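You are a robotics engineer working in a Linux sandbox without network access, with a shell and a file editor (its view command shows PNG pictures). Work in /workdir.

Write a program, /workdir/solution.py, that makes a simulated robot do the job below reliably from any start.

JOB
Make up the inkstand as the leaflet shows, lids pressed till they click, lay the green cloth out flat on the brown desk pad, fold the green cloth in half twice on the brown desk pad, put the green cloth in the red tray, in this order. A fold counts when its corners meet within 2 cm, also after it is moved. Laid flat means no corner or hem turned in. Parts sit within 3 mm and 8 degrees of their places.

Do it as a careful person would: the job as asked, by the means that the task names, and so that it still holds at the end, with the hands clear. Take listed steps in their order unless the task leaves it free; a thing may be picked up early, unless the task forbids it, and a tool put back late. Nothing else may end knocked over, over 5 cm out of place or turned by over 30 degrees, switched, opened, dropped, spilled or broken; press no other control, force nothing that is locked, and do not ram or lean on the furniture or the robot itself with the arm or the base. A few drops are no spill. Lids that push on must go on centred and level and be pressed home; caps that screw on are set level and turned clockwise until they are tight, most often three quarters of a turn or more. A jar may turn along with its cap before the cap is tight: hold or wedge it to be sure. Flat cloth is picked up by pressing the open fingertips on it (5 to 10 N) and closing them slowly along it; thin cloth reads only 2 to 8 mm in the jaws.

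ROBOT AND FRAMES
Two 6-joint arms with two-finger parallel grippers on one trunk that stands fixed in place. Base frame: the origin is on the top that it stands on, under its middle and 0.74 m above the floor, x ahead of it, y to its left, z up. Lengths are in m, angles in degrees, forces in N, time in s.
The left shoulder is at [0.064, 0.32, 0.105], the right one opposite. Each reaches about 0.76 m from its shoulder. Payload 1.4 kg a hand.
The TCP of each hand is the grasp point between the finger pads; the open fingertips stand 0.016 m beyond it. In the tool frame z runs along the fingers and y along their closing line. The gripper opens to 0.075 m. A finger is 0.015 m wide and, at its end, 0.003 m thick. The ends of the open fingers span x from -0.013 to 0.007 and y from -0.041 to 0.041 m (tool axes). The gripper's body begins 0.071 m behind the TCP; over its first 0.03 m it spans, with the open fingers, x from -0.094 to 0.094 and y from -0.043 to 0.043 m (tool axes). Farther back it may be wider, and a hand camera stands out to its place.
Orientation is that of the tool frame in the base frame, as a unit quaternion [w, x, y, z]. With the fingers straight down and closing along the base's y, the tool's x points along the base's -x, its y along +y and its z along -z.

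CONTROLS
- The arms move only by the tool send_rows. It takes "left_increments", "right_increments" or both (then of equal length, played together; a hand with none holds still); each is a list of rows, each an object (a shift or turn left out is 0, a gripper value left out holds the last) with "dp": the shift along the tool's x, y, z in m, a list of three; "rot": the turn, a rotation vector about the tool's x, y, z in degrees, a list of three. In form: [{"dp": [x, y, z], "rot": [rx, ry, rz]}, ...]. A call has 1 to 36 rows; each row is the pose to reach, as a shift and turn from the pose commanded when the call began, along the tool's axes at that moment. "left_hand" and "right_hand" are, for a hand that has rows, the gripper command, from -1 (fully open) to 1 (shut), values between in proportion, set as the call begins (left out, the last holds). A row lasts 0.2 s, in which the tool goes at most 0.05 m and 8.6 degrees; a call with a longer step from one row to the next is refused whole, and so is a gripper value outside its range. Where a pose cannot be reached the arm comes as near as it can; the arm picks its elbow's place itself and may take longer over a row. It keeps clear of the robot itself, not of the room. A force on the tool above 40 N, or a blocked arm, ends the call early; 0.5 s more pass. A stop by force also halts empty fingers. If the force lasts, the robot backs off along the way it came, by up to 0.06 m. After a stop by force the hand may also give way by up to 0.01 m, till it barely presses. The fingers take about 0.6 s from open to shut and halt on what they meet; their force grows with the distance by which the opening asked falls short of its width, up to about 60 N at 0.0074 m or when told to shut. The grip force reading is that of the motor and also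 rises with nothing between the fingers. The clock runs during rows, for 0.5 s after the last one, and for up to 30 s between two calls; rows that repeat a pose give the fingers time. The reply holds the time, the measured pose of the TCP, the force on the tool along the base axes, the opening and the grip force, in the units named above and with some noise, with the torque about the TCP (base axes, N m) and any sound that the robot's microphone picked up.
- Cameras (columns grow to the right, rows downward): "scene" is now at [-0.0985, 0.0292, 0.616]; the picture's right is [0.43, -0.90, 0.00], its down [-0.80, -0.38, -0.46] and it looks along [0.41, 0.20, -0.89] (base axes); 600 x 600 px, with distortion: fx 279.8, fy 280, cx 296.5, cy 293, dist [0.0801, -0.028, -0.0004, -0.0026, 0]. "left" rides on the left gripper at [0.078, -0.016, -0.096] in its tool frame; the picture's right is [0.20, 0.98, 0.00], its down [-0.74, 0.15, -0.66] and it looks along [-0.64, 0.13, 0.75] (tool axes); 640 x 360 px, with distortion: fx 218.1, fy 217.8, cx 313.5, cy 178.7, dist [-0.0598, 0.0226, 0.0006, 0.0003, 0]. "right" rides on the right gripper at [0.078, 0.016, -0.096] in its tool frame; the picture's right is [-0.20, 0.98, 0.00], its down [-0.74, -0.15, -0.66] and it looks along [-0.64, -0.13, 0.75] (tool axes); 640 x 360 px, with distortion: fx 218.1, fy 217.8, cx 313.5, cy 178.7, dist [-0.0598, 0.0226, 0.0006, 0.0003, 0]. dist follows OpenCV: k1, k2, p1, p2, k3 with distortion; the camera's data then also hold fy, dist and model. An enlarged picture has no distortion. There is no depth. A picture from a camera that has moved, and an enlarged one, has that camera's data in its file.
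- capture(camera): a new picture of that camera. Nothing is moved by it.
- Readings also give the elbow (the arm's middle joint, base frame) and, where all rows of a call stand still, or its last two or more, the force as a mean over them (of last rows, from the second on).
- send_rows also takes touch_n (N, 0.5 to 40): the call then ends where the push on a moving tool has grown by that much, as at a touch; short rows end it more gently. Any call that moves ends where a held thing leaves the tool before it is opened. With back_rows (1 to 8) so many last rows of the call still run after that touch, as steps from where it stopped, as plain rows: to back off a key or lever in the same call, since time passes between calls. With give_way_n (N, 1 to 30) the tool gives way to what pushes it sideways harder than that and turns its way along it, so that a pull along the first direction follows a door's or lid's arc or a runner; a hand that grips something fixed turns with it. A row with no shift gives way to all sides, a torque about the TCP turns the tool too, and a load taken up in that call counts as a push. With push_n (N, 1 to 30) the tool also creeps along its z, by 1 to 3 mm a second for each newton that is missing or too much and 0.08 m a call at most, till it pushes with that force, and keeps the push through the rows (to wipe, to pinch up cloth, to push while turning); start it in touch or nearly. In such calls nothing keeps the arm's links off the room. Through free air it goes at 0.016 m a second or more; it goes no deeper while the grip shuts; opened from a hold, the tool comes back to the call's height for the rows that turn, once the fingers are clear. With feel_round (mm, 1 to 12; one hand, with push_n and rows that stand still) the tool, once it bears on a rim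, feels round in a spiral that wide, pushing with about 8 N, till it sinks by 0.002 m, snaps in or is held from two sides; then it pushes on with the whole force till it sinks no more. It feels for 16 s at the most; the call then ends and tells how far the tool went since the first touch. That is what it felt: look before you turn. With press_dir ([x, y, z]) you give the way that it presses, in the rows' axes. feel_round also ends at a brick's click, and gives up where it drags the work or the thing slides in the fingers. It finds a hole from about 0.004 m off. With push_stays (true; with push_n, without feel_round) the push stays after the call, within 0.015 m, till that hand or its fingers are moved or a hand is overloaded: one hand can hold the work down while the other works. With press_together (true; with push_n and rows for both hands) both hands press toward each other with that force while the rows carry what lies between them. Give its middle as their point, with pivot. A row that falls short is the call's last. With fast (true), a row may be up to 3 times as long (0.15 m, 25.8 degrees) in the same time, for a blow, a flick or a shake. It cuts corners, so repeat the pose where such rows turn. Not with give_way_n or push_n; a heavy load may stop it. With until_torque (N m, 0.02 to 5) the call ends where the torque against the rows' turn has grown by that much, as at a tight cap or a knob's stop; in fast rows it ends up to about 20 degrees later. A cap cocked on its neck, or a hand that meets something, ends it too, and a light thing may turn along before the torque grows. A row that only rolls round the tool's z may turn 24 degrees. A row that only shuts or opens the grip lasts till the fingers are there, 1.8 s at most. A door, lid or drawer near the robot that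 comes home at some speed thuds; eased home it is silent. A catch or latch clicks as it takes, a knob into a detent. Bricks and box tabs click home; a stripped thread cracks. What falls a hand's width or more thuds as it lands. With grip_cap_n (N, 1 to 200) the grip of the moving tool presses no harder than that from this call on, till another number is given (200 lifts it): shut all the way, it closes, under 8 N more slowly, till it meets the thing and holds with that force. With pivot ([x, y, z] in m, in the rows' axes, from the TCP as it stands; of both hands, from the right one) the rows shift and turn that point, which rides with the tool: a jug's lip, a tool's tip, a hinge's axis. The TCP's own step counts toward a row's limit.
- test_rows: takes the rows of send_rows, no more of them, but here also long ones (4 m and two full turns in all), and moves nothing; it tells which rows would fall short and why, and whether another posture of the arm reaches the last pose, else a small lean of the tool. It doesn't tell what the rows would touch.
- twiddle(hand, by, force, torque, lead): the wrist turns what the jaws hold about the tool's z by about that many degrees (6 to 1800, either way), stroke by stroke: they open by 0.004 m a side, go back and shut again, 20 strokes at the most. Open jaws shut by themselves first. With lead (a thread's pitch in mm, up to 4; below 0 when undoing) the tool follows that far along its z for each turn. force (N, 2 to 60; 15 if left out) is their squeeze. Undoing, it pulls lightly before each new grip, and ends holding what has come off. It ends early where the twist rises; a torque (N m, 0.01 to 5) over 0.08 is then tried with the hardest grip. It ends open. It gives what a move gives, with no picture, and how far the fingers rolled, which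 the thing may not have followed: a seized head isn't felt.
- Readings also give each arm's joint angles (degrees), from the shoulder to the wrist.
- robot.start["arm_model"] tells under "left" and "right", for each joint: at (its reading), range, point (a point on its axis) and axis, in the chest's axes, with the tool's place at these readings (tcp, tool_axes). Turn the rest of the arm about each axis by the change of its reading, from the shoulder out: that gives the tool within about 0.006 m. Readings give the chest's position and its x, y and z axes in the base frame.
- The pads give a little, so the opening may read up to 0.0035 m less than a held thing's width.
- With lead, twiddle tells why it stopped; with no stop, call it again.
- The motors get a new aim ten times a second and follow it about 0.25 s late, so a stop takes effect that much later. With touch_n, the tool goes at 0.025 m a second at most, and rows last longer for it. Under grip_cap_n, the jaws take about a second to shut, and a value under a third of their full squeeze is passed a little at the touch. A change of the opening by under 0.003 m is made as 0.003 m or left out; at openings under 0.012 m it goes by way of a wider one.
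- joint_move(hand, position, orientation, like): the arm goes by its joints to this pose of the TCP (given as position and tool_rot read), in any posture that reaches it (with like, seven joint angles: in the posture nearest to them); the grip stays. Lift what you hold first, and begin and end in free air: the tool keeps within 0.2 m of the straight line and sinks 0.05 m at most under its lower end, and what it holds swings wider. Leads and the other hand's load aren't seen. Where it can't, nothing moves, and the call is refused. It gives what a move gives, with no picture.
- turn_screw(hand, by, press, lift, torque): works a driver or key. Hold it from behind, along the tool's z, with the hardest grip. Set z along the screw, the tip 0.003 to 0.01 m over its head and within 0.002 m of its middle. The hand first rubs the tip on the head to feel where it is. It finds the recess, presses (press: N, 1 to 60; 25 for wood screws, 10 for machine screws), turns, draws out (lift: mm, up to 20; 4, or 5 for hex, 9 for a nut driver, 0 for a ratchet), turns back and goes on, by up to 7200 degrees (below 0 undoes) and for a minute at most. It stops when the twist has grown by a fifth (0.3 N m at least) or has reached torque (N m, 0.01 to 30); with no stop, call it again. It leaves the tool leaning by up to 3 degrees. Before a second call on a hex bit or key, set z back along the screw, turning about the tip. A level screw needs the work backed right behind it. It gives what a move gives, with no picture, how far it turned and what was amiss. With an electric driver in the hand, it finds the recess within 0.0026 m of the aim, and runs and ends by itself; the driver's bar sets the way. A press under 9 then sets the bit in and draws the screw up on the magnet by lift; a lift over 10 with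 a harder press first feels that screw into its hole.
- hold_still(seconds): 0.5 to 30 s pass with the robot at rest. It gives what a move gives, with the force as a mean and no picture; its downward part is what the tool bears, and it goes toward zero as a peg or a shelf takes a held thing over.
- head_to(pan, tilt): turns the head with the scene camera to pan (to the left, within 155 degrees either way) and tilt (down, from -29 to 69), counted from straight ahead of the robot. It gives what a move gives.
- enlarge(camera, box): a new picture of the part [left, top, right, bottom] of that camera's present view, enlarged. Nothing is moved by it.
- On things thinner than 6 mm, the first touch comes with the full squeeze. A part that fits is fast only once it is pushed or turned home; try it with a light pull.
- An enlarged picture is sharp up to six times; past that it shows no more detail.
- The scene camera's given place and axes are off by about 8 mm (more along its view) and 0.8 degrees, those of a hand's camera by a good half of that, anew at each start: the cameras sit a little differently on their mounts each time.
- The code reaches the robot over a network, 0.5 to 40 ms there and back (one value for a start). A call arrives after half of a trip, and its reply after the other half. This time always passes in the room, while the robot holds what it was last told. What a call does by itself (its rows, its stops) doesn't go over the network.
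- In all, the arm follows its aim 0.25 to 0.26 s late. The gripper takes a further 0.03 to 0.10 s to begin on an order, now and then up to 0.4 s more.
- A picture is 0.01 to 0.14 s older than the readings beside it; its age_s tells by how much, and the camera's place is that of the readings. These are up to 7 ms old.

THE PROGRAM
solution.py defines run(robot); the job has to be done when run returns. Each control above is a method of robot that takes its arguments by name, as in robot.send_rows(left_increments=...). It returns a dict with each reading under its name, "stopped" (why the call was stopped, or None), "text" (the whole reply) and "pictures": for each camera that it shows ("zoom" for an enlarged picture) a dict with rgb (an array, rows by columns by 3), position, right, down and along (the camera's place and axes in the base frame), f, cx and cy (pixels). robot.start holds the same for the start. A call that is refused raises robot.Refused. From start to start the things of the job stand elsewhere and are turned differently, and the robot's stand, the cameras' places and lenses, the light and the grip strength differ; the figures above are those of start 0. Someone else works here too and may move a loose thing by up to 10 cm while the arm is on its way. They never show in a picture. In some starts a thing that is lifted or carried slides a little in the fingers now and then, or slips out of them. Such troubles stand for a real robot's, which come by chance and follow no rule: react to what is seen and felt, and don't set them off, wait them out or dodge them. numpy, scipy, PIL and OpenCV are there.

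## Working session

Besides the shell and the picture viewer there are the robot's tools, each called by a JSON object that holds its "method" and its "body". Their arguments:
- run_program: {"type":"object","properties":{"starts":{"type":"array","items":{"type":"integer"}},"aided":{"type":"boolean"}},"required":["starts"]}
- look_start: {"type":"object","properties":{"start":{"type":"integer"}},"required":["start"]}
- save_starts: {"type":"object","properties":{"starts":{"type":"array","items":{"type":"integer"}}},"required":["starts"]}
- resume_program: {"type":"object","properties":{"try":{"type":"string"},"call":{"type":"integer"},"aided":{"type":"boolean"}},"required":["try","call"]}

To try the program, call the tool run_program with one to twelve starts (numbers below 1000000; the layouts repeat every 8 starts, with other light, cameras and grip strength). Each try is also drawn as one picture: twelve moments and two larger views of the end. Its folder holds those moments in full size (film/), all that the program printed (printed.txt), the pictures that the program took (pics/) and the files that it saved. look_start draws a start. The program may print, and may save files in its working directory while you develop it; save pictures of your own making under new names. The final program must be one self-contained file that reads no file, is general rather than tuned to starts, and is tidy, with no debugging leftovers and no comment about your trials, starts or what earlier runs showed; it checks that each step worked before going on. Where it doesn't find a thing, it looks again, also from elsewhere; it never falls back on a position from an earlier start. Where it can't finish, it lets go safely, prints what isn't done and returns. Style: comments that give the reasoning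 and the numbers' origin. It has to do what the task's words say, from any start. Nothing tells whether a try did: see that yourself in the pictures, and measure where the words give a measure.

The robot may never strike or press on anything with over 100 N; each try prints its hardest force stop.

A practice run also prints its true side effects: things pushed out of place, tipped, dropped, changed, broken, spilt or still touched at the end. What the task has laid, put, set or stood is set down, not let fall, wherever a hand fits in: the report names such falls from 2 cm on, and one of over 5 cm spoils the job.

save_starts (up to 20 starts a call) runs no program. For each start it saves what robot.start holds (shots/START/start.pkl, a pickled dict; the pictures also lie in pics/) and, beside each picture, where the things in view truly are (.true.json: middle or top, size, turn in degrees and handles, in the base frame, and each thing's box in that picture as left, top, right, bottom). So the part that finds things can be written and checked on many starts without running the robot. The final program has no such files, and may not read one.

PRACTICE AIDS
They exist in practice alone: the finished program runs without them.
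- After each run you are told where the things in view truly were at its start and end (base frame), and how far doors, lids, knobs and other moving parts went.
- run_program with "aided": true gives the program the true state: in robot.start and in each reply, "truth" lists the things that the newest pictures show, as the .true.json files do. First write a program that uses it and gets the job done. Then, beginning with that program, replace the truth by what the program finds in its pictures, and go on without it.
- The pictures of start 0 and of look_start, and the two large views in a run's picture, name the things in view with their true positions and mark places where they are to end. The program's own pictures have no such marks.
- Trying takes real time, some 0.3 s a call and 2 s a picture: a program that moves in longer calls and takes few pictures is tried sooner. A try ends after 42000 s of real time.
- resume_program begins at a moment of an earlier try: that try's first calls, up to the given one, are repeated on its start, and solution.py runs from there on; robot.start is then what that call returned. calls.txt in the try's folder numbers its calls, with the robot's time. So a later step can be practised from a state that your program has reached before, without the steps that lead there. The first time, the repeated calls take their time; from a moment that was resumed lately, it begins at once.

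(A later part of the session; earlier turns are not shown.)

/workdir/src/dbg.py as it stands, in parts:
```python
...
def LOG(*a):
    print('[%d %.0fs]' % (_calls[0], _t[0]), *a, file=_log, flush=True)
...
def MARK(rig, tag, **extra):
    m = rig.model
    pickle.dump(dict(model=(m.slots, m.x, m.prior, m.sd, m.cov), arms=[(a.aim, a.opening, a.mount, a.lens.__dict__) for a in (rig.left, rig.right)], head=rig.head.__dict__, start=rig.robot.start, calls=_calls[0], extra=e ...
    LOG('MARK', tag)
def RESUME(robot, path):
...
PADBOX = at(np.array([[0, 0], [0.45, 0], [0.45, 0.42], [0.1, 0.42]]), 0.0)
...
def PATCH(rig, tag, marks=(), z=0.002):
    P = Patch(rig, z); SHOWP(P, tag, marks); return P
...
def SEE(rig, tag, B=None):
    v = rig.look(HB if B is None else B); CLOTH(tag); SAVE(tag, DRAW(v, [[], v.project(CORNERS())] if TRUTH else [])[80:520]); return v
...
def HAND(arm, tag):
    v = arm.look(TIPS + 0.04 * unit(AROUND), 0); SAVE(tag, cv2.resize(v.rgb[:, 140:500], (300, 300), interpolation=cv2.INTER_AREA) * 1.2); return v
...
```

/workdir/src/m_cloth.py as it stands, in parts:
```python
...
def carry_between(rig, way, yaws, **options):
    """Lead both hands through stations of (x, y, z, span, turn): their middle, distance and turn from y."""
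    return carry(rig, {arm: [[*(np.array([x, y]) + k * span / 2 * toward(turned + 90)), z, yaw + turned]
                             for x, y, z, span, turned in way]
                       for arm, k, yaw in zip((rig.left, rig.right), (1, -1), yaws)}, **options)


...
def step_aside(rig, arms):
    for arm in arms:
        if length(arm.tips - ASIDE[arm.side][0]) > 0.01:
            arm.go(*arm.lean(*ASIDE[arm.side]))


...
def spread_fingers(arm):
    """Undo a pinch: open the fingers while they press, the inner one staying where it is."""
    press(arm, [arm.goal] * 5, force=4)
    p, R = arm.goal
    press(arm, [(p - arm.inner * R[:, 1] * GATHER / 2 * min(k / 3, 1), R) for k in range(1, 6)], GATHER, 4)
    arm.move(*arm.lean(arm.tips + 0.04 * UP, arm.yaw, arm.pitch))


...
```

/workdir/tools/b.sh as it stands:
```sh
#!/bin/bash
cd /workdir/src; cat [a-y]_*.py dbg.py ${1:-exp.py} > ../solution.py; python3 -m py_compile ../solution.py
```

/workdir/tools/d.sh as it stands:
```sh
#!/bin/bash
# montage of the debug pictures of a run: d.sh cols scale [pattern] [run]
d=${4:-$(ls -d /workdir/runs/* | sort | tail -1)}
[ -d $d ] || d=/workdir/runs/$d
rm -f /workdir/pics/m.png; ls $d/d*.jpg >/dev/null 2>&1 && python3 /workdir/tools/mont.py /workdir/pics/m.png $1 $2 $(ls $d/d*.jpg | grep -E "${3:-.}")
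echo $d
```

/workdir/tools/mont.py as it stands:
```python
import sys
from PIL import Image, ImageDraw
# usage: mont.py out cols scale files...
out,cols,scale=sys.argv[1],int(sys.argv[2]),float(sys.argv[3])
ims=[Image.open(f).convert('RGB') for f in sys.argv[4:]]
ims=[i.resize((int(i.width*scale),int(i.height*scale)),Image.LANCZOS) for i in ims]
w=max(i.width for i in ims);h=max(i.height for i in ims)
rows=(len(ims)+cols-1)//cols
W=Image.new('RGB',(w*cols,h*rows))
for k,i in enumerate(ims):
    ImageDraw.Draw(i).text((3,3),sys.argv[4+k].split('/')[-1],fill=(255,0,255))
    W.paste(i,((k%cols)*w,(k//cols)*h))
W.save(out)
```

```bash
cd /workdir && cat src/d_cal.py src/x_tmp.py src/m_cloth.py
```

```text
# ------------------------------------------------------------ calibration

DESK = Plan((-0.10, -0.42), (0.50, 0.82), 0.004)  # all of the desk that lies before the arms
PAD_SIDE = 0.42
PAD_OUTLINE = polygon(rectangle(0, 0, 0.0003, PAD_SIDE, PAD_SIDE), 70)
BROWN = np.array([1.0, -0.6, -0.4])  # the pad against the grey desk, in logarithms of red, green, blue


def find_fingertips(shown, gone, local):
    """Pixels of the two open fingertips: what is dark in one picture and not in the other."""
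    a, b = (blur(view.rgb[..., 0], 0.8) ** 2 + 1 for view in (shown, gone))
    b *= np.median(a / b)
    dark = a < 0.35 * b
    if dark.sum() < 500:
        return None
    cover = cv2.resize((b - a) / np.maximum(b - np.median(a[dark]), 900), None, fx=3, fy=3, interpolation=cv2.INTER_CUBIC)
    labels, count = ndimage.label(ndimage.binary_opening(cover > 0.5, iterations=3))
    if count < 2:
        return None
    tips = []
    for label in 1 + np.argsort(np.bincount(labels.ravel())[1:])[-2:]:
        rays = local.rays((np.argwhere(labels == label)[:, ::-1] + 0.5) / 3 - 0.5)
        points = local.p - rays * (local.p[0] / rays[:, :1])  # on the plane of the two fingers
        end = points[:, 2].max()
        tips.append([0.0, points[points[:, 2] > end - 0.0015, 1].mean(), end])
    tips = np.array(sorted(tips, key=lambda tip: tip[1]))
    plausible = abs(tips[0, 2] - tips[1, 2]) < 0.003 and 0.06 < tips[1, 1] - tips[0, 1] < 0.1
    return local.project(tips) if plausible else None


def learn_fingertips(arm):
    """Tie the hand's camera to its fingers. The hand must be open over a bright, plain ground."""
    around = np.array([[x, y, z] for x in (-0.004, 0.016) for y in (-0.052, 0.052) for z in (0.0, 0.03)])
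    arm.grip(FULL_OPENING)
    shown = arm.look(around)
    arm.grip(0.004)
    gone = arm.look(around)
    arm.grip(FULL_OPENING)
    pixels = find_fingertips(shown, gone, arm.from_tool(shown))
    if pixels is None:
        return False
    # Where a finger's outline ends, measured against cameras calibrated by turning the wrist.
    tips = np.array([[0.0056, s * (shown.width / 2 + 0.00155), TIP] for s in (-1, 1)])
    arm.rig.model.observe(arm.unknowns[1:], lambda x: (arm.from_tool(shown, x).project(tips) - pixels).ravel() / 0.5)
    return True


def learn_from(arm, marks):
    """Fit the arm's errors to one more picture of things of known shape; marks: (name, outline, tint, strong)."""
    model, view = arm.rig.model, arm.look()
    play = 'play %d' % len(model.slots)
    model.add(play, 0.0, PLAY_SD)
    used = False
    for name, outline, tint, strong in marks:
        names = arm.unknowns + [play, name]
        fit = EdgeFit(view, lambda x, o=outline: arm.camera(view, x).project(placed(o, x[27:])),
                      *model.belief(names), tint, arm.fingers_in(view), strong)
        DEBUG_FIT('learn ' + name, fit)
        if fit.count >= 40 and fit.share > 0.45 and fit.surprise < 7:
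            model.observe(names, lambda x, f=fit: f.misfit(x) / 0.5)
            used = True
    return used


def learn_pad(rig):
    """Find the desk pad from the head and fit the head camera to its square."""
    where, score = locate(rig.look(), PAD_OUTLINE, 0.0, BROWN, 0.15, DESK, np.arange(-45, 45, 1.5))
    if score < 0.25:
        return False
    view = rig.look(placed(rectangle(0, 0, 0, PAD_SIDE, PAD_SIDE), where), 12)
    sd = [0.015, 0.015, 2.0]
    fit = EdgeFit(view, lambda x: rig.head_camera(view, x).project(placed(PAD_OUTLINE, x[9:])),
                  np.r_[np.zeros(9), where], np.diag(np.r_[HEAD_CAMERA_SD, sd] ** 2), BROWN)
    DEBUG_FIT('pad %.2f' % score, fit)
    if fit.share < 0.5:
        return False
    rig.model.add('pad', where, sd)
    rig.model.observe(['head camera', 'pad'], lambda x: fit.misfit(x) / 0.5)
    return True


PAD_MARK = ('pad', PAD_OUTLINE, BROWN, 0.15)


def calibrate(rig):
    L, R = rig.left, rig.right
    rig.turn_head(30, 60)
    learn_pad(rig)
    R.swing([0.36, -0.03, 0.17], down(50, 25))
    R.swing([0.33, 0.03, 0.12], down(85, 15))
    learn_fingertips(R)
    for p, o in [([0.33, 0.03, 0.12], (85, 15)), ([0.30, -0.06, 0.15], (70, 5)), ([0.20, -0.04, 0.15], (120, 5)), ([0.28, 0.04, 0.14], (10, 5, 15)), ([0.32, 0.06, 0.22], (60, 30)), ([0.34, 0.16, 0.12], (60, 30)), ([0.33, -0.05, 0.10], (140, 0, -15))]:
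        R.swing(p, down(*o)); learn_from(R, [PAD_MARK])
    R.swing([0.38, -0.25, 0.15], down(10, 10))
    L.swing([0.2, 0.55, 0.2], down(20, 25))
    L.swing([0.33, 0.33, 0.2], down(0, 25))
    L.swing([0.33, 0.28, 0.12], down(-85))
    learn_fingertips(L)
    for p, o in [([0.33, 0.28, 0.12], (-85, 0)), ([0.31, 0.12, 0.13], (-45, 5)), ([0.28, 0.22, 0.16], (0, 5)), ([0.31, 0.33, 0.15], (45, 5)), ([0.18, 0.10, 0.14], (-100, 10))]:
        L.swing(p, down(*o)); learn_from(L, [PAD_MARK])
    L.swing([0.33, 0.33, 0.2], down(0, 25))


# ------------------------------------------------------------------ cloth

CLOTH_SIDE = 0.30
CLOTH_PLAN = Plan((-0.08, -0.36), (0.50, 0.52), 0.001)
FOOT_PLATE = np.concatenate([chain([x, 0.205, 0, 0.012], [x, 0.395, 0, 0.012], 12) for x in (0.035, 0.06, 0.082)])
AROUND = np.array([[x, y, z] for x in (-1, 0, 1) for y in (-1, 0, 1) for z in (-1, 0, 1) if x or y or z], float)
GATHER = 0.05
EMPTY = 0.0005
STRIDE = 0.002  # between the points of an outline of the cloth
ASIDE = {'left': ([0.30, 0.47, 0.20], 35.0), 'right': ([0.36, -0.22, 0.16], 15.0)}


def cloth_in(rig, view, z):
    """The cells of the plan that show cloth in a picture from the head.

    In any light, green is 1.26 times as high against red on grey things as on the pad, and 2 times
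    on the cloth. Its sheen is grey, so grey counts where nothing but the pad could be in view.
    """
    uv = view.project(at(CLOTH_PLAN.xy, z))
    rgb, seen = sample(blur(view.rgb, 1.0), uv) + 0.1, view.inside(uv)
    robot = np.zeros(view.rgb.shape[:2], np.float32)
    for ball in np.r_[rig.left.balls(), rig.right.balls(), POLE[:8], FOOT_PLATE]:
        rim = view.project(ball[:3] + (ball[3] + 0.015) * unit(AROUND))
        cv2.fillConvexPoly(robot, cv2.convexHull(np.clip(rim, -9999, 9999).astype(np.int32)), 1.0)
    pad = rig.model['pad']
    bare = (np.abs((CLOTH_PLAN.xy - pad[:2]) @ rot('z', pad[2])[:2, :2]).max(-1) < PAD_SIDE / 2 - 0.006)
    bare &= seen & (sample(robot, uv) == 0)
    ratio = rgb[..., 1] / rgb[..., 0]
    if bare.any() and np.percentile(ratio[bare], 3) < 0.86:
        rig.pad_colour = np.median(rgb[bare & (ratio < 1.08 * np.percentile(ratio[bare], 3))], 0)
    red, green, _ = rig.pad_colour
    sure = rgb[..., 1] > 1.40 * green / red * rgb[..., 0] + 1.5
    sheen = bare & (ratio > 1.16 * green / red) & (rgb[..., 0] < 0.8 * red)
    mask = ndimage.binary_opening(seen & (sure | sheen), iterations=1)
    return ndimage.binary_fill_holes(largest(ndimage.binary_closing(mask, iterations=2), sure))


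def largest(mask, weight):
    labels, count = ndimage.label(mask)
    return labels == 1 + np.argmax(np.bincount(labels.ravel(), weight.ravel())[1:]) if count else mask


class Patch:
    """The cloth as the head sees it, taken to lie at the height z."""

    def __init__(self, rig, z=0.002):
        points = None
        for _ in range(2):
            self.view = rig.look(points, 14)
            self.mask = cloth_in(rig, self.view, z)
            self.area = self.mask.sum() * CLOTH_PLAN.cell ** 2
            if self.area < 0.03 * CLOTH_SIDE ** 2:
                raise Trouble('the cloth is not to be seen')
            points = at(CLOTH_PLAN.xy[self.mask][::37], z)
        self.middle = CLOTH_PLAN.xy[self.mask].mean(0)
        contour = cv2.findContours(self.mask.astype(np.uint8), cv2.RETR_EXTERNAL, cv2.CHAIN_APPROX_NONE)[0][0]
        rim = ndimage.gaussian_filter1d(CLOTH_PLAN.place(contour[:, 0]), 1.0, axis=0, mode='wrap')
        way = np.r_[0, np.cumsum(length(np.diff(rim, axis=0)))]
        self.rim = np.stack([np.interp(np.arange(0, way[-1], STRIDE), way, part) for part in rim.T], -1)

    def legs(self, reach):
        n = round(reach / STRIDE)
        return np.roll(self.rim, -n, 0) - self.rim, np.roll(self.rim, n, 0) - self.rim

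    def angles(self, reach):
        """The inner angle of the outline at each of its points, between legs of this length."""
        ahead, back = (np.degrees(np.arctan2(leg[:, 1], leg[:, 0])) for leg in self.legs(reach))
        return (back - ahead) % 360

    def inward(self, i, reach=0.03):
        return toward(heading(self.legs(reach)[0][i]) + self.angles(reach)[i] / 2)

    def cornerness(self, i):
        """Up to 1 for a true corner lying flat: folds are rounded, and meet a hem at any angle."""
        near, far = self.angles(0.012)[i], self.angles(0.03)[i]
        square = np.exp(-((near - 97) / 22) ** 2 - ((far - 93) / 16) ** 2)
        return max(square, 0.4 * (near < 90 and far < 90))

    def vertices(self, widest=150):
        angle = (self.angles(0.012) + self.angles(0.03)) / 2
        return np.flatnonzero((angle == ndimage.minimum_filter1d(angle, 17, mode='wrap')) & (angle < widest))

    def within(self, point, depth):
        """The nearest place that lies this far inside the outline."""
        inside = CLOTH_PLAN.xy[ndimage.distance_transform_edt(self.mask) * CLOTH_PLAN.cell >= depth]
        return inside[length(inside - point).argmin()]

    def along_hem(self, i, way, depth=0.009):
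        """Places for two fingertips just inside the outline, from its point i on (way: 1 or -1)."""
        outer = self.within(self.rim[i % len(self.rim)], depth)
        ahead = np.roll(self.rim, -i, 0)[::way]
        inner = self.within(ahead[np.argmax(length(ahead - outer) > GATHER)], depth)
        return outer, outer + GATHER * unit(inner - outer)

    def hems(self):
        """Pairs of true corners with a hem running from the first to the second, the surest first."""
        corners = self.vertices(130)
        return sorted(((self.cornerness(i) * self.cornerness(j), i, j) for i in corners for j in corners
                       if 0.7 < length(self.rim[j] - self.rim[i]) / CLOTH_SIDE < 1.07
                       and 0.82 < (j - i) % len(self.rim) * STRIDE / CLOTH_SIDE < 1.2), reverse=True)

    def quadrangle(self):
        """The four corners of the outline: near left, near right, far right, far left."""
        box = cv2.boxPoints(cv2.minAreaRect(self.rim.astype(np.float32)))
        out = unit(unit(box - np.roll(box, 1, 0)) + unit(box - np.roll(box, -1, 0)))
        corners = self.rim[(self.rim @ out.T).argmax(0)]
        return corners[np.argsort([(heading(v) - 90) % 360 for v in out])]


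def pinch_pose(arm, outer, inner, others=()):
    """How to stand with the fingertips on two places: a score up to 1, and the hand's yaw and pitch."""
    best, out, opening = (-np.inf, 0, 0), arm.outward(inner), length(outer - inner)
    square = heading(outer - inner) + 90
    for yaw in out + wrap(square + np.arange(0, 360, 7.5) - out):
        for pitch in range(-35, 56, 5):
            cost = (wrap(yaw - square, 180) / 40) ** 2 + (pitch / 70) ** 2 + ((yaw - out) / 400) ** 2
            if abs(yaw - out) <= 105 and 1 - cost > best[0]:
                poses = [over(tips, down(yaw, pitch)) for tips in (at(inner, -0.004), at((outer + inner) / 2, 0.04))]
                ease = min(1.0, *(arm.ease(pose, others, opening) for pose in poses))
                best = max(best, (1 - 4 * (1 - ease) - cost, yaw, pitch))
    return best


def press(arm, poses, opening=None, force=7):
    return arm.follow(poses, opening, rest=0, push_n=force, press_dir=(arm.aim[1].T @ -UP).tolist(), grip_cap_n=40)


def pinch(arm, outer, inner, meet=1.0, high=0.04, others=None):
    """Set the fingertips on two places of the cloth and gather it; meet 1 keeps the inner one still."""
    score, arm.yaw, arm.pitch = pinch_pose(arm, outer, inner, arm.other.balls() if others is None else others)
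    if score < -1:
        raise Trouble('the %s hand cannot get at the cloth' % arm.side)
    R, spot, arm.opening = down(arm.yaw, arm.pitch), (outer + inner) / 2, length(outer - inner) - 0.003
    path = arm.way(*arm.lean(at(spot, high), arm.yaw, arm.pitch))
    path += arm.line(*over(at(spot, 0.035), R), start=path[-1])
    arm.follow(path + arm.line(*over(at(spot, 0.006), R), 0.015, path[-1]), arm.opening)
    press(arm, [arm.goal] * 5)
    a = arm.tips
    arm.inner = np.sign(R[:2, 1] @ (inner - outer))
    p, R = arm.goal
    slide = meet * arm.inner * R[:, 1] * arm.opening / 2
    try:
        press(arm, [(p + slide * min(k / 3, 1), R) for k in range(1, 7)], 0.0)
        if arm.width > EMPTY:
            arm.move(arm.goal[0] + 0.012 * UP + 0.4 * slide)
    except Trouble:
        pass
    LOG('pinch', arm.side, spot, 'score %.2f yaw %.0f pitch %.0f z %.1f' % (score, arm.yaw, arm.pitch, a[2] * 1000), 'width', arm.width)
    if arm.width > EMPTY:
        return True
    let_go(arm.rig, [arm])
    return False


def carry(rig, routes, step=0.025, **options):
    """Lead the fingertips along routes of (x, y, z, yaw), leaning as little as can be."""
    routes = {arm: np.array([[*(arm.goal[0] + arm.goal[1] @ TIPS), arm.yaw], *route], float) for arm, route in routes.items()}
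    counts = np.max([np.ceil(length(np.diff(route[:, :3], axis=0)) / 0.05 + 1e-6) for route in routes.values()], 0)
    stations = {}
    for arm, route in routes.items():
        fine = np.concatenate([np.linspace(a, b, int(n) + 1)[1:] for a, b, n in zip(route, route[1:], counts)])
        stations[arm], arm.yaw = [arm.lean(point[:3], point[3], arm.pitch) for point in fine], route[-1, 3]
        if min(arm.ease(q) for q in stations[arm]) < 0.6: LOG('carry', arm.side, 'tilt', [int(np.degrees(np.arccos(-q[1][2, 2]))) for q in stations[arm]], 'ease %.2f' % min(arm.ease(q) for q in stations[arm]))
    return rig.travel(stations, step, free=False, **options)


def carry_between(rig, way, yaws, **options):
    """Lead both hands through stations of (x, y, z, span, turn): their middle, distance and turn from y."""
    return carry(rig, {arm: [[*(np.array([x, y]) + k * span / 2 * toward(turned + 90)), z, yaw + turned]
                             for x, y, z, span, turned in way]
                       for arm, k, yaw in zip((rig.left, rig.right), (1, -1), yaws)}, **options)


def tauten(rig, place, yaws, least, most):
    """Lift the cloth and draw the hands apart until it pulls; returns the span at which it is just taut."""
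    L, R = rig.left, rig.right
    middle, turned = (L.tips + R.tips) / 2, wrap(heading(L.tips - R.tips) - 90)
    carry_between(rig, [(*(middle[:2] + place[:2]) / 2, 0.7 * place[2], least, turned / 2), (*place, least, 0)], yaws)
    pulls = [(R.force[1] - L.force[1]) / 2]
    for span in np.linspace(least, most, 2 + int(abs(most - least) / 0.015))[1:]:
        carry_between(rig, [(*place, span, 0)], yaws)
        pulls.append((R.force[1] - L.force[1]) / 2)
        if pulls[-1] > 4.5:
            span -= pulls[-1] / 300
            break
    LOG('tauten %.3f %.3f -> %.3f' % (least, most, span), np.array(pulls))
    return span


def let_go(rig, arms, opening=0.04):
    rig.play({arm: [arm.goal] * 3 for arm in arms}, {arm: opening for arm in arms}, rest=0)
    rig.travel({arm: [arm.lean(arm.tips + [0, 0, 0.05], arm.yaw, arm.pitch)] for arm in arms})


def step_aside(rig, arms):
    for arm in arms:
        if length(arm.tips - ASIDE[arm.side][0]) > 0.01:
            arm.go(*arm.lean(*ASIDE[arm.side]))


def pinch_corner(arm, patch, i, way, others=None):
    """Pinch a hem at its corner; after a miss, look again and reach further in."""
    for depth in (0.009, 0.013, 0.018):
        if pinch(arm, *patch.along_hem(i, way, depth), others=others):
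            return depth + GATHER
        step_aside(arm.rig, [arm])
        last, patch = patch.rim[i], PATCH(arm.rig, 'again')
        i = max(patch.vertices(), key=lambda k: patch.cornerness(k) - length(patch.rim[k] - last) / 0.04)
    raise Trouble('the corner cannot be pinched')


def open_up(rig, patch):
    L, R = rig.left, rig.right
    i = max(patch.vertices(), key=lambda i: patch.cornerness(i) - max(0, length(patch.rim[i] - FOOT['right'][:2]) - 0.54) / 0.04)
    if patch.area > 0.3 * CLOTH_SIDE ** 2:
        pinch_corner(R, patch, i, max((1, -1), key=lambda way: pinch_pose(R, *patch.along_hem(i, way))))
    else:
        tip = patch.view.on_level(patch.view.project(at(patch.rim[i], 0.002)), 0.008)[:2]
        if not pinch(R, tip + 0.001 * patch.inward(i), tip + 0.042 * patch.inward(i), 0.0, 0.10):
            raise Trouble('the corner cannot be pinched')
    route = [[0.28, 0.18, 0.25], [0.31, 0.20, 0.43], [0.30, 0.09, 0.37], [0.30, -0.05, 0.22], [0.30, -0.15, 0.09]]
    carry(rig, {R: [[*point, R.outward(point)] for point in route]}, 0.03)
    for _ in range(3):
        patch = Patch(rig)
        far = length(at(patch.rim, 0) - R.tips)
        tip = max(patch.vertices(), key=lambda i: far[i] + 0.05 * patch.cornerness(i))
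        grips = [patch.along_hem(tip + way * round(0.055 / STRIDE), way, 0.012) for way in (1, -1)]
        grip = max(grips, key=lambda grip: pinch_pose(L, *grip, R.balls())[0] + 5 * length(grip[1] - R.tips[:2]))
        SHOWP(patch, 'kite', grip)
        if pinch(L, *grip, high=0.06):
            break
        step_aside(rig, [L])
    else:
        raise Trouble('the hem cannot be pinched')
    yaws = (-45, 55)
    span = tauten(rig, np.array([0.30, 0.15, 0.28]), yaws, min(length(L.tips - R.tips), 0.31), 0.33)
    SEE(rig, 'tri', HB - [0.08, 0, 0])
    carry_between(rig, [(0.23, 0.14, 0.26, span, -8), (0.25, 0.14, 0.21, span, -5), (0.33, 0.16, 0.10, span, 5), (0.36, 0.17, 0.025, span, 10)], yaws)
    let_go(rig, [L, R])


def near_hem(rig, patch):
    for sure, i, j in patch.hems():
        if sure > 0.02 and abs(wrap(heading(patch.rim[i] - patch.rim[j]) - 90)) < 70:
            if min(pinch_pose(rig.left, *patch.along_hem(i, 1))[0], pinch_pose(rig.right, *patch.along_hem(j, -1))[0]) > -0.5:
                return i, j


def spread_fingers(arm):
    """Undo a pinch: open the fingers while they press, the inner one staying where it is."""
    press(arm, [arm.goal] * 5, force=4)
    p, R = arm.goal
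    press(arm, [(p - arm.inner * R[:, 1] * GATHER / 2 * min(k / 3, 1), R) for k in range(1, 6)], GATHER, 4)
    arm.move(*arm.lean(arm.tips + 0.04 * UP, arm.yaw, arm.pitch))


def lay_out(rig, patch, i, j):
    L, R = rig.left, rig.right
    span = CLOTH_SIDE - pinch_corner(R, patch, j, -1) - pinch_corner(L, patch, i, 1)
    L.pitch = R.pitch = 0
    span = tauten(rig, np.array([0.38, 0.165, 0.33]), (0, 0), span - 0.005, span + 0.015)
    SEE(rig, 'hang', HB + [0, 0, 0.05]); MARK(rig, 'hang%d' % _calls[0])
    carry_between(rig, [(x, 0.165, z, span, 0) for x, z in [(0.42, 0.32), (0.40, 0.27), (0.28, 0.13), (0.19, 0.05), (0.15, 0.010)]], (0, 0))
    for arm in (L, R):
        spread_fingers(arm)


def put_down(rig):
    for arm in (rig.left, rig.right):
        if arm.opening == 0 and arm.width <= EMPTY:
            arm.grip(0.04)
    holding = [arm for arm in (rig.left, rig.right) if arm.opening == 0]
    step_aside(rig, [arm for arm in (rig.right, rig.left) if arm not in holding])
    if holding:
        shift = np.array([0.28, 0.15]) - np.mean([arm.tips[:2] for arm in holding], 0)
        try:
            carry(rig, {arm: [[*(arm.tips[:2] + shift), z, arm.yaw] for z in (arm.tips[2], 0.05)] for arm in holding})
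        except Trouble:
            pass
        let_go(rig, holding)


def spread_out(rig, rounds=4):
    for _ in range(rounds):
        step_aside(rig, [rig.right, rig.left])
        patch = PATCH(rig, 'free')
        LOG([(patch.rim[i].round(3).tolist(), int(patch.angles(0.012)[i]), int(patch.angles(0.03)[i]), round(patch.cornerness(i), 2), round(length(CORNERS()[:, :2] - patch.rim[i]).min(), 3)) for i in patch.vertices(125)])
        MARK(rig, 'free%d' % _calls[0])
        if patch.area > 0.93 * CLOTH_SIDE ** 2:
            return patch
        if _ == rounds - 1: return
        try:
            hem = near_hem(rig, patch)
            if hem:
                lay_out(rig, patch, *hem)
            else:
                open_up(rig, patch)
        except Trouble as trouble:
            LOG('TROUBLE', trouble)
            put_down(rig)
```

```bash
cd /workdir && cat src/dbg.py src/exp.py tools/lib.py tools/base_geo.py; ls runs | tail -20
```

```text
# ---- development only
import time, pickle, os, sys
from PIL import Image
np.set_printoptions(precision=4, suppress=True, linewidth=220, legacy='1.25')
_n = [0]; _log = open('log.txt', 'a'); _T0 = time.time(); _calls = [0]; _t = [0.0]; TRUTH = {}
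def LOG(*a):
    print('[%d %.0fs]' % (_calls[0], _t[0]), *a, file=_log, flush=True)
def SAVE(name, im):
    _n[0] += 1
    Image.fromarray(np.clip(im, 0, 255).astype(np.uint8)).save('d%03d_%s.jpg' % (_n[0], name.split(' ')[0]), quality=88)
    return _n[0]
def DRAW(v, Es, sc=1):
    im = cv2.resize(np.clip(v.rgb if hasattr(v, 'rgb') else v, 0, 255).astype(np.uint8), None, fx=sc, fy=sc, interpolation=cv2.INTER_CUBIC)
    for E, col in zip(Es, [(0, 255, 0), (255, 0, 255), (0, 255, 255), (0, 0, 255)] * 9):
        for q in np.asarray(E).reshape(-1, 2):
            cv2.circle(im, tuple(int(round(t)) for t in np.clip((q + 0.5) * sc - 0.5, -9, 9999)), 1, col, -1)
    return im
def DEBUG_FIT(name, fit):
    uv = fit.outline(fit.x)[:, 0]
    im = DRAW(fit.view, [uv[fit.found], uv[~fit.found]])
    im[cv2.Canny((fit.hidden * 255).astype(np.uint8), 50, 100) > 0] = (0, 0, 255)
    k = SAVE(name, im)
    LOG('fit', k, name, 'n', fit.count, 'share %.2f surprise %.1f rms %.2f' % (fit.share, fit.surprise, fit.misfit(fit.x).std() if fit.count else 0))
class Spy:
    def __init__(s, robot):
        s._r = robot; s.start = robot.start; s.Refused = robot.Refused; s.note(robot.start)
    def note(s, r):
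        T = r.get('truth') or []
        if isinstance(T, dict): T = T.get('things', [])
        for n in set(t['name'] for t in T): TRUTH[n] = [t for t in T if t['name'] == n]
    def __getattr__(s, k):
        def f(**kw):
            r = getattr(s._r, k)(**kw); _calls[0] += 1; _t[0] = r.get('t', _t[0]); s.note(r)
            if k not in ('capture', 'enlarge'):
                extra = [l for l in r['text'].split('\n') if not l.startswith(('left_', 'right_', 'chest', 'head', 't:', 'left joints allow', 'right joints allow', 'stops so far'))]
                if extra: LOG('   >>', k, extra)
            return r
        return f
def CLOTH(tag=''):
    for t in TRUTH.get('green cloth', []):
        LOG('CLOTH', tag, t.get('own_corners'), t.get('lies_open'), t.get('top_z'), {k: t[k] for k in t if k not in ('name', 'centre', 'corners', 'top_z', 'own_corners', 'lies_open', 'box')})
def MARK(rig, tag, **extra):
    m = rig.model
    pickle.dump(dict(model=(m.slots, m.x, m.prior, m.sd, m.cov), arms=[(a.aim, a.opening, a.mount, a.lens.__dict__) for a in (rig.left, rig.right)], head=rig.head.__dict__, start=rig.robot.start, calls=_calls[0], extra=extra, state=[{k: getattr(a, k) for k in ('yaw', 'pitch', 'inner') if hasattr(a, k)} for a in (rig.left, rig.right)], more={k: v for k, v in rig.__dict__.items() if k not in ('robot', 'model', 'left', 'right', 'head')}), open('mark_%s.pkl' % tag, 'wb'))
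    LOG('MARK', tag)
def RESUME(robot, path):
    d = pickle.load(open(path, 'rb')); robot = Spy(robot); robot.start = d['start']; rig = Rig(robot); m = rig.model
    m.slots, m.x, m.prior, m.sd, m.cov = d['model']; rig.head.__dict__ = d['head']; _calls[0] = d['calls']
    r = robot.hold_still(seconds=0.5)
    for a, s in zip((rig.left, rig.right), d['arms']):
        a.aim, a.opening, a.mount, a.lens.__dict__ = s; a.take_readings(r)
    for a, s in zip((rig.left, rig.right), d.get('state', ())): a.__dict__.update(s)
    rig.__dict__.update(d.get('more', {}))
    return rig, d['extra']
PADBOX = at(np.array([[0, 0], [0.45, 0], [0.45, 0.42], [0.1, 0.42]]), 0.0)
def SHOT(rig, tag, z=0.0):
    v = rig.look(np.r_[PADBOX, at(np.array([[0.25, 0.15]]), z)]); SAVE(tag, v.rgb); CLOTH(tag); return v
def CORNERS():
    return np.array(TRUTH['green cloth'][0]['own_corners'])
def TEST(arm, poses):
    rows = [{'dp': (arm.aim[1].T @ (p - arm.aim[0])).tolist(), 'rot': turn_of(arm.aim[1].T @ R).tolist()} for p, R in map(arm.as_read, poses)]
    return arm.rig.robot._r.test_rows(**{arm.side + '_increments': rows})['text']
def PATCH(rig, tag, marks=(), z=0.002):
    P = Patch(rig, z); SHOWP(P, tag, marks); return P
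def SHOWP(P, tag, marks=()):
    im = CLOTH_PLAN.picture(P.view, 0.002)[0]
    pts = [CLOTH_PLAN.pixel(P.rim[::3]), CLOTH_PLAN.pixel(CORNERS()) if TRUTH else []]
    im = DRAW(im * (170 / np.percentile(im[..., 0], 70)), pts)
    for q in pts[1]: cv2.circle(im, tuple(int(t) for t in q), 4, (255, 0, 255), 1)
    for m in marks: cv2.circle(im, tuple(int(t) for t in CLOTH_PLAN.pixel(np.asarray(m))), 6, (0, 255, 255), 2)
    k = SAVE(tag, im[::-1, ::-1][30:480, 70:620]); CLOTH('%d %s area %.2f' % (k, tag, P.area / CLOTH_SIDE ** 2))
    pickle.dump((P.rim, P.view.__dict__, CORNERS() if TRUTH else None), open('patch%03d.pkl' % k, 'wb')) if 0 else None
HB = np.array([[0.38, 0.38, 0], [0.38, -0.05, 0.32], [0.38, 0.38, 0.32], [0.38, -0.05, 0.]])
def SEE(rig, tag, B=None):
    v = rig.look(HB if B is None else B); CLOTH(tag); SAVE(tag, DRAW(v, [[], v.project(CORNERS())] if TRUTH else [])[80:520]); return v
def NEAR(rig, tag, p, r=0.05):
    v = rig.look(np.asarray(p) + r * unit(AROUND), 0); SAVE(tag, cv2.resize(v.rgb, (300, 300), interpolation=cv2.INTER_AREA) * 1.2); return v
def HAND(arm, tag):
    v = arm.look(TIPS + 0.04 * unit(AROUND), 0); SAVE(tag, cv2.resize(v.rgb[:, 140:500], (300, 300), interpolation=cv2.INTER_AREA) * 1.2); return v
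def run(robot):
    import traceback
    try: main(robot)
    except Exception as e: LOG('FAILED', repr(e), [(f.name, f.lineno) for f in traceback.extract_tb(e.__traceback__)][1:])
def main(robot):
    rig, e = RESUME(robot, '/workdir/runs/031_start0/mark_tri.pkl'); L, R = rig.left, rig.right
    spread_out(rig, 2)
import glob, os, pickle, json, sys
os.makedirs('/tmp/w', exist_ok=True); os.chdir('/tmp/w')
for f in sorted(glob.glob('/workdir/src/[a-y]_*.py')) + ['/workdir/src/dbg.py']:
    exec(compile(open(f).read(), f, 'exec'))
def loadpic(path):
    d = json.load(open(path[:-4] + '.json')); d['rgb'] = np.array(Image.open(path).convert('RGB')); return d
class Fake:
    Refused = Exception
    def __init__(s, start): s.start = start
def offline(mark):
    d = pickle.load(open('/workdir/runs/' + mark, 'rb')); rig = Rig(Fake(d['start'])); m = rig.model
    m.slots, m.x, m.prior, m.sd, m.cov = d['model']; rig.head.__dict__ = d['head']
    for a, s in zip((rig.left, rig.right), d['arms']):
        a.aim, a.opening, a.mount, a.lens.__dict__ = s; a.read = a.aim
    return rig, d['extra']
def show(ims, cols, name='m'):
    h = max(i.shape[0] for i in ims); w = max(i.shape[1] for i in ims); rows = -(-len(ims) // cols)
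    W = np.zeros((h * rows, w * cols, 3), np.uint8)
    for k, i in enumerate(ims):
        i = np.clip(i, 0, 255); i = np.dstack([i] * 3) if i.ndim == 2 else i
        W[k // cols * h:k // cols * h + i.shape[0], k % cols * w:k % cols * w + i.shape[1]] = i
    Image.fromarray(W).save('/workdir/pics/%s.png' % name)
exec(open('/workdir/tools/common.py').read())
import pickle
ZT=0.024
def base_model(g):
    u1,u2,sq,r1,r0,v0=g/1000
    c=rectangle(0,0,ZT,0.236,0.08)
    E=[segment(c[0],c[1],40),segment(c[1],c[1]+[0,0.06,0],12),segment(c[0]+[0,0.06,0],c[0],12)]
    for s in(-1,1):
        E+=[polygon(rectangle(s*u1,v0,ZT,sq,sq)[::-1],0.005),arc(s*u2,v0,ZT,r1/2,20,0,-360)]
    E.append(arc(0,v0,ZT,r0/2,20,0,-360))
    return np.concatenate(E)
g0=np.array([48,98,39.6,21.6,25.6,0])
def proj(v,x,E):
    return v.pixels((E-v.p-x[3:6]/1000)@(turn(x[:3])@v.R))
def fitview(v,E):
    feat=np.log(np.maximum(v.rgb@np.float32([1,1,-1]),0)+30)
    k=v.f[0]/218
    b=cv2.GaussianBlur(feat,(0,0),2.0*k)
    G=np.dstack([cv2.Sobel(b,-1,1,0),cv2.Sobel(b,-1,0,1)])/8*k
    rng=np.random.default_rng(0)
    best=np.zeros(6)
    for sd,n in((1,4000),(0.4,1500),(0.15,600)):
        X=best+rng.normal(size=(n,6))*[3,3,2,6,6,6]*sd;X[0]=best
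        U=v.pixels(np.einsum('knji,kil->knjl',E[None,::2]-v.p-X[:,None,None,3:]/1000,turn(X[:,:3])@v.R))
        sc=(np.clip((sample(G,U[:,:,0])*normals(U)).sum(-1),-0.01,0.06)*v.inside(U[:,:,0])).mean(1)
        best=X[sc.argmax()]
    x=best;fb=cv2.GaussianBlur(np.maximum((255*(v.rgb/255)**2.2)@np.float32([1,1,-1]),0),(0,0),0.7)
    for reach in(5*k,3*k,3,2):
        U=proj(v,x,E);q,n,st=find(fb,U,reach);ok=(st>5)&v.inside(q)
        if ok.sum()<60: return None
        s=least_squares(lambda x:((proj(v,x,E[ok,0])-q[ok])*n[ok]).sum(1),x,loss='cauchy',f_scale=reach/6);x=s.x
    ok[ok]=abs(s.fun)<0.8
    return x,q,n,ok,sc.max()
if __name__=='__main__':
  D=[];ims=[]
  for st in(0,1,3,4):
    b=things(st,'inkstand base')[0];Rb=rot('z',b['yaw']);pb=np.array(b['centre'])*[1,1,0]
    for f in sorted(glob.glob(f'/workdir/runs/009_start{st}/pics/*.png')):
        if 'scene' in f or 'right' in f: continue
        v=load(f)
        if v.p[2]>0.5: continue
        E=base_model(g0)@Rb.T+pb
        if v.inside(v.project(E[:,0])).mean()<0.3: continue
        o=fitview(v,E)
        if o is None: continue
        x,q,n,ok,sc=o
        r=((proj(v,x,E[ok,0])-q[ok])*n[ok]).sum(1)
        print(st,f[-12:],v.p,x,ok.sum(),'%.2f'%r.std())
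        if st==0: ims.append(draw(v,[proj(v,x,E[ok,0]),proj(v,x,E[~ok,0])],sc=1))
        v.rgb=None;D.append((st,v,Rb,pb,x,q,n,ok))
  pickle.dump([(a[0],a[1].name)+a[2:] for a in D],open('/workdir/tools/basefits.pkl','wb'))
  grid(ims[:12],3)
017_start0
018_start0
018_start1
018_start2
018_start5
019_start0
020_start0
021_start0
022_start0
023_start0
024_start0
025_start0
026_start0
027_start0
028_start0
029_start0
030_start0
031_start0
032_start0
033_start0
```

View /workdir/start0/pics/000_scene.png

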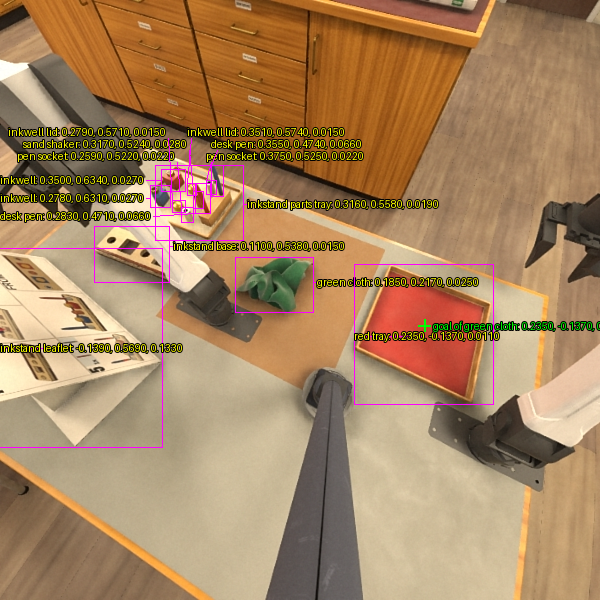

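```bash
cd /workdir && cat runs/033_start0/log.txt | cut -c1-260; tools/d.sh 3 0.9; cat runs/033_start0/printed.txt | head -20
```

```text
[106 158s] CLOTH 1 free area 0.57 [[0.413, -0.034, 0.008], [0.376, 0.225, 0.001], [0.306, 0.344, 0.007], [0.228, 0.106, 0.001]] 0.5 0.032 {}
[106 158s] [([0.228, 0.106], 109, 103, 0.47, 0.0), ([0.418, -0.036], 115, 80, 0.27, 0.005), ([0.43, 0.332], 118, 103, 0.26, 0.12), ([0.313, 0.344], 111, 92, 0.66, 0.007)]
[106 158s] MARK free106
[110 167s] pinch right [0.2477 0.1314] score 0.95 yaw -20 pitch 0 z 2.7 width 0.002
[114 175s] pinch left [0.3245 0.3152] score 1.00 yaw 8 pitch 0 z 0.1 width 0.0016
[117 181s] tauten 0.177 0.197 -> 0.197 [-1.5   1.3   1.55]
[118 181s] CLOTH hang [[0.4, 0.051, 0.087], [0.429, 0.329, 0.154], [0.382, 0.27, 0.315], [0.374, 0.087, 0.315]] 0.13 0.379 {}
[118 181s] MARK hang118
[129 202s] CLOTH 3 free area 0.91 [[0.39, 0.031, 0.001], [0.392, 0.331, 0.009], [0.125, 0.29, 0.001], [0.153, 0.021, 0.001]] 0.82 0.022 {}
[129 202s] [([0.419, 0.035], 105, 99, 0.74, 0.029), ([0.398, 0.332], 106, 97, 0.77, 0.006), ([0.129, 0.289], 87, 70, 0.4, 0.004)]
[129 202s] MARK free129
/workdir/runs/033_start0
```

View /workdir/pics/m.png

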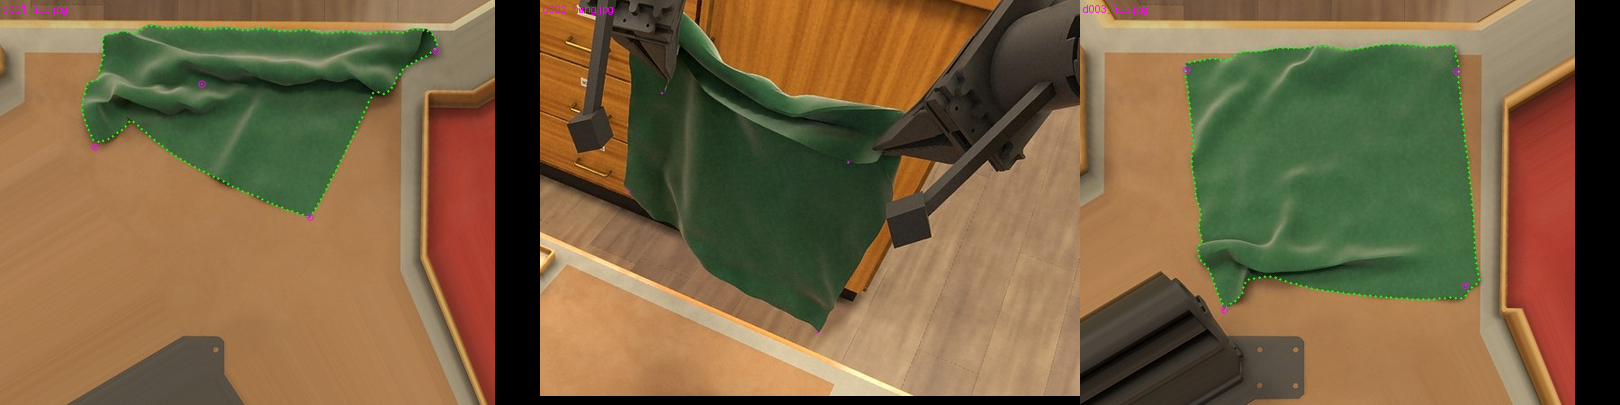

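```bash
cd /workdir && cat > src/exp.py <<'EOF'
def main(robot):
    rig, e = RESUME(robot, '/workdir/runs/033_start0/mark_hang118.pkl'); L, R = rig.left, rig.right
    span = 0.197
    carry_between(rig, [(0.48, 0.165, 0.28, span, 0), (0.49, 0.165, 0.12, span, 0)], (0, 0))
    for span in (0.197, 0.21, 0.22, 0.23):
        carry_between(rig, [(0.47, 0.165, 0.08, span, 0)], (0, 0)); LOG(span, L.force, R.force, L.width, R.width)
        if (R.force[1] - L.force[1]) / 2 > 4: break
    span -= 0.008
    carry_between(rig, [(0.41, 0.165, 0.04, span, 0), (0.33, 0.165, 0.03, span, 0)], (0, 0))
    SEE(rig, 'drag')
    carry_between(rig, [(0.19, 0.165, 0.028, span, 0)], (0, 0))
    SEE(rig, 'drag', PADBOX); MARK(rig, 'low')
    HAND(L, 'L'); HAND(R, 'R')
    carry_between(rig, [(0.215, 0.165, 0.004, span - 0.04, 0)], (0, 0), step=0.01)
    HAND(L, 'L'); HAND(R, 'R')
    for arm in (L, R):
        spread_fingers(arm)
    step_aside(rig, [R, L])
    PATCH(rig, 'end'); MARK(rig, 'end')
EOF
tools/b.sh
```

```text
(no output)
```

{"method": "resume_program", "body": {"try": "033_start0", "call": 118, "aided": true}}

```text
start 0: the program ran to its end; ended at 210 s after 23 calls; force stops 0; side effects: none; picture: runs/034_start0/film.png
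truly, at the start (base frame, m): inkstand base middle [0.11, 0.538, 0.015], turned 94.0 degrees; inkwell middle [0.278, 0.631, 0.027], turned 97.0 degrees; pen socket middle [0.375, 0.525, 0.022], turned 92.0 degrees; desk pen middle [0.355, 0.474, 0.066], turned 92.0 degrees; inkwell middle [0.35, 0.634, 0.027], turned 88.0 degrees; pen socket middle [0.259, 0.522, 0.022], turned 92.0 degrees; desk pen middle [0.283, 0.471, 0.066], turned 92.0 degrees; sand shaker middle [0.317, 0.524, 0.028], turned 92.0 degrees; inkwell lid middle [0.351, 0.574, 0.015], turned 92.0 degrees; inkwell lid middle [0.279, 0.571, 0.015], turned 92.0 degrees; green cloth middle [0.185, 0.217, 0.025], its own corners [[0.276, 0.157, 0.006], [0.256, 0.236, 0.001], [0.128, 0.3, 0.001], [0.152, 0.144, 0.001]], 18% lying open; brown desk pad top [0.2, 0.215, 0.0], turned 90.0 degrees; red tray inside top [0.235, -0.137, 0.005], turned 90.0 degrees; inkstand leaflet middle [-0.139, 0.569, 0.133], turned 78.0 degrees; red tray middle [0.235, -0.137, 0.011], turned 90.0 degrees; inkstand parts tray middle [0.316, 0.558, 0.019], turned 92.0 degrees
truly, at the end (base frame, m): inkstand base middle [0.11, 0.538, 0.015], turned 94.0 degrees; inkwell middle [0.278, 0.631, 0.027], turned 97.0 degrees; pen socket middle [0.375, 0.525, 0.022], turned 92.0 degrees; desk pen middle [0.355, 0.474, 0.066], turned 92.0 degrees; inkwell middle [0.35, 0.634, 0.027], turned 88.0 degrees; pen socket middle [0.259, 0.522, 0.022], turned 92.0 degrees; desk pen middle [0.283, 0.471, 0.066], turned 92.0 degrees; sand shaker middle [0.317, 0.524, 0.028], turned 92.0 degrees; inkwell lid middle [0.351, 0.574, 0.015], turned 92.0 degrees; inkwell lid middle [0.279, 0.571, 0.015], turned 92.0 degrees; green cloth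 middle [0.336, 0.173, 0.0], its own corners [[0.452, 0.016, -0.041], [0.469, 0.32, -0.023], [0.201, 0.302, 0.002], [0.192, 0.04, 0.001]], 78% lying open; brown desk pad top [0.2, 0.215, 0.0], turned 90.0 degrees; red tray inside top [0.235, -0.137, 0.005], turned 90.0 degrees; inkstand parts tray middle [0.316, 0.558, 0.019], turned 92.0 degrees; red tray middle [0.235, -0.137, 0.011], turned 90.0 degrees
```

```bash
cd /workdir && d=$(tools/d.sh 4 0.8); cut -c1-230 $d/log.txt
```

```text
[121 188s] 0.197 [1.  0.  0.1] [4.6 2.8 0.5] 0.0016 0.002
[122 189s] 0.21 [ 1.7 -1.3  0.1] [8.  6.8 1.3] 0.0016 0.002
[124 191s] CLOTH drag [[0.451, 0.025, -0.172], [0.472, 0.313, -0.144], [0.32, 0.272, 0.017], [0.319, 0.065, 0.012]] 0.37 0.055 {}
[126 193s] CLOTH drag [[0.452, 0.016, -0.034], [0.472, 0.321, -0.019], [0.179, 0.27, 0.016], [0.179, 0.063, 0.008]] 0.79 0.044 {}
[126 193s] MARK low
[141 210s] CLOTH 7 end area 0.81 [[0.452, 0.016, -0.041], [0.469, 0.32, -0.023], [0.201, 0.302, 0.002], [0.192, 0.04, 0.001]] 0.78 0.022 {}
[141 210s] MARK end
```

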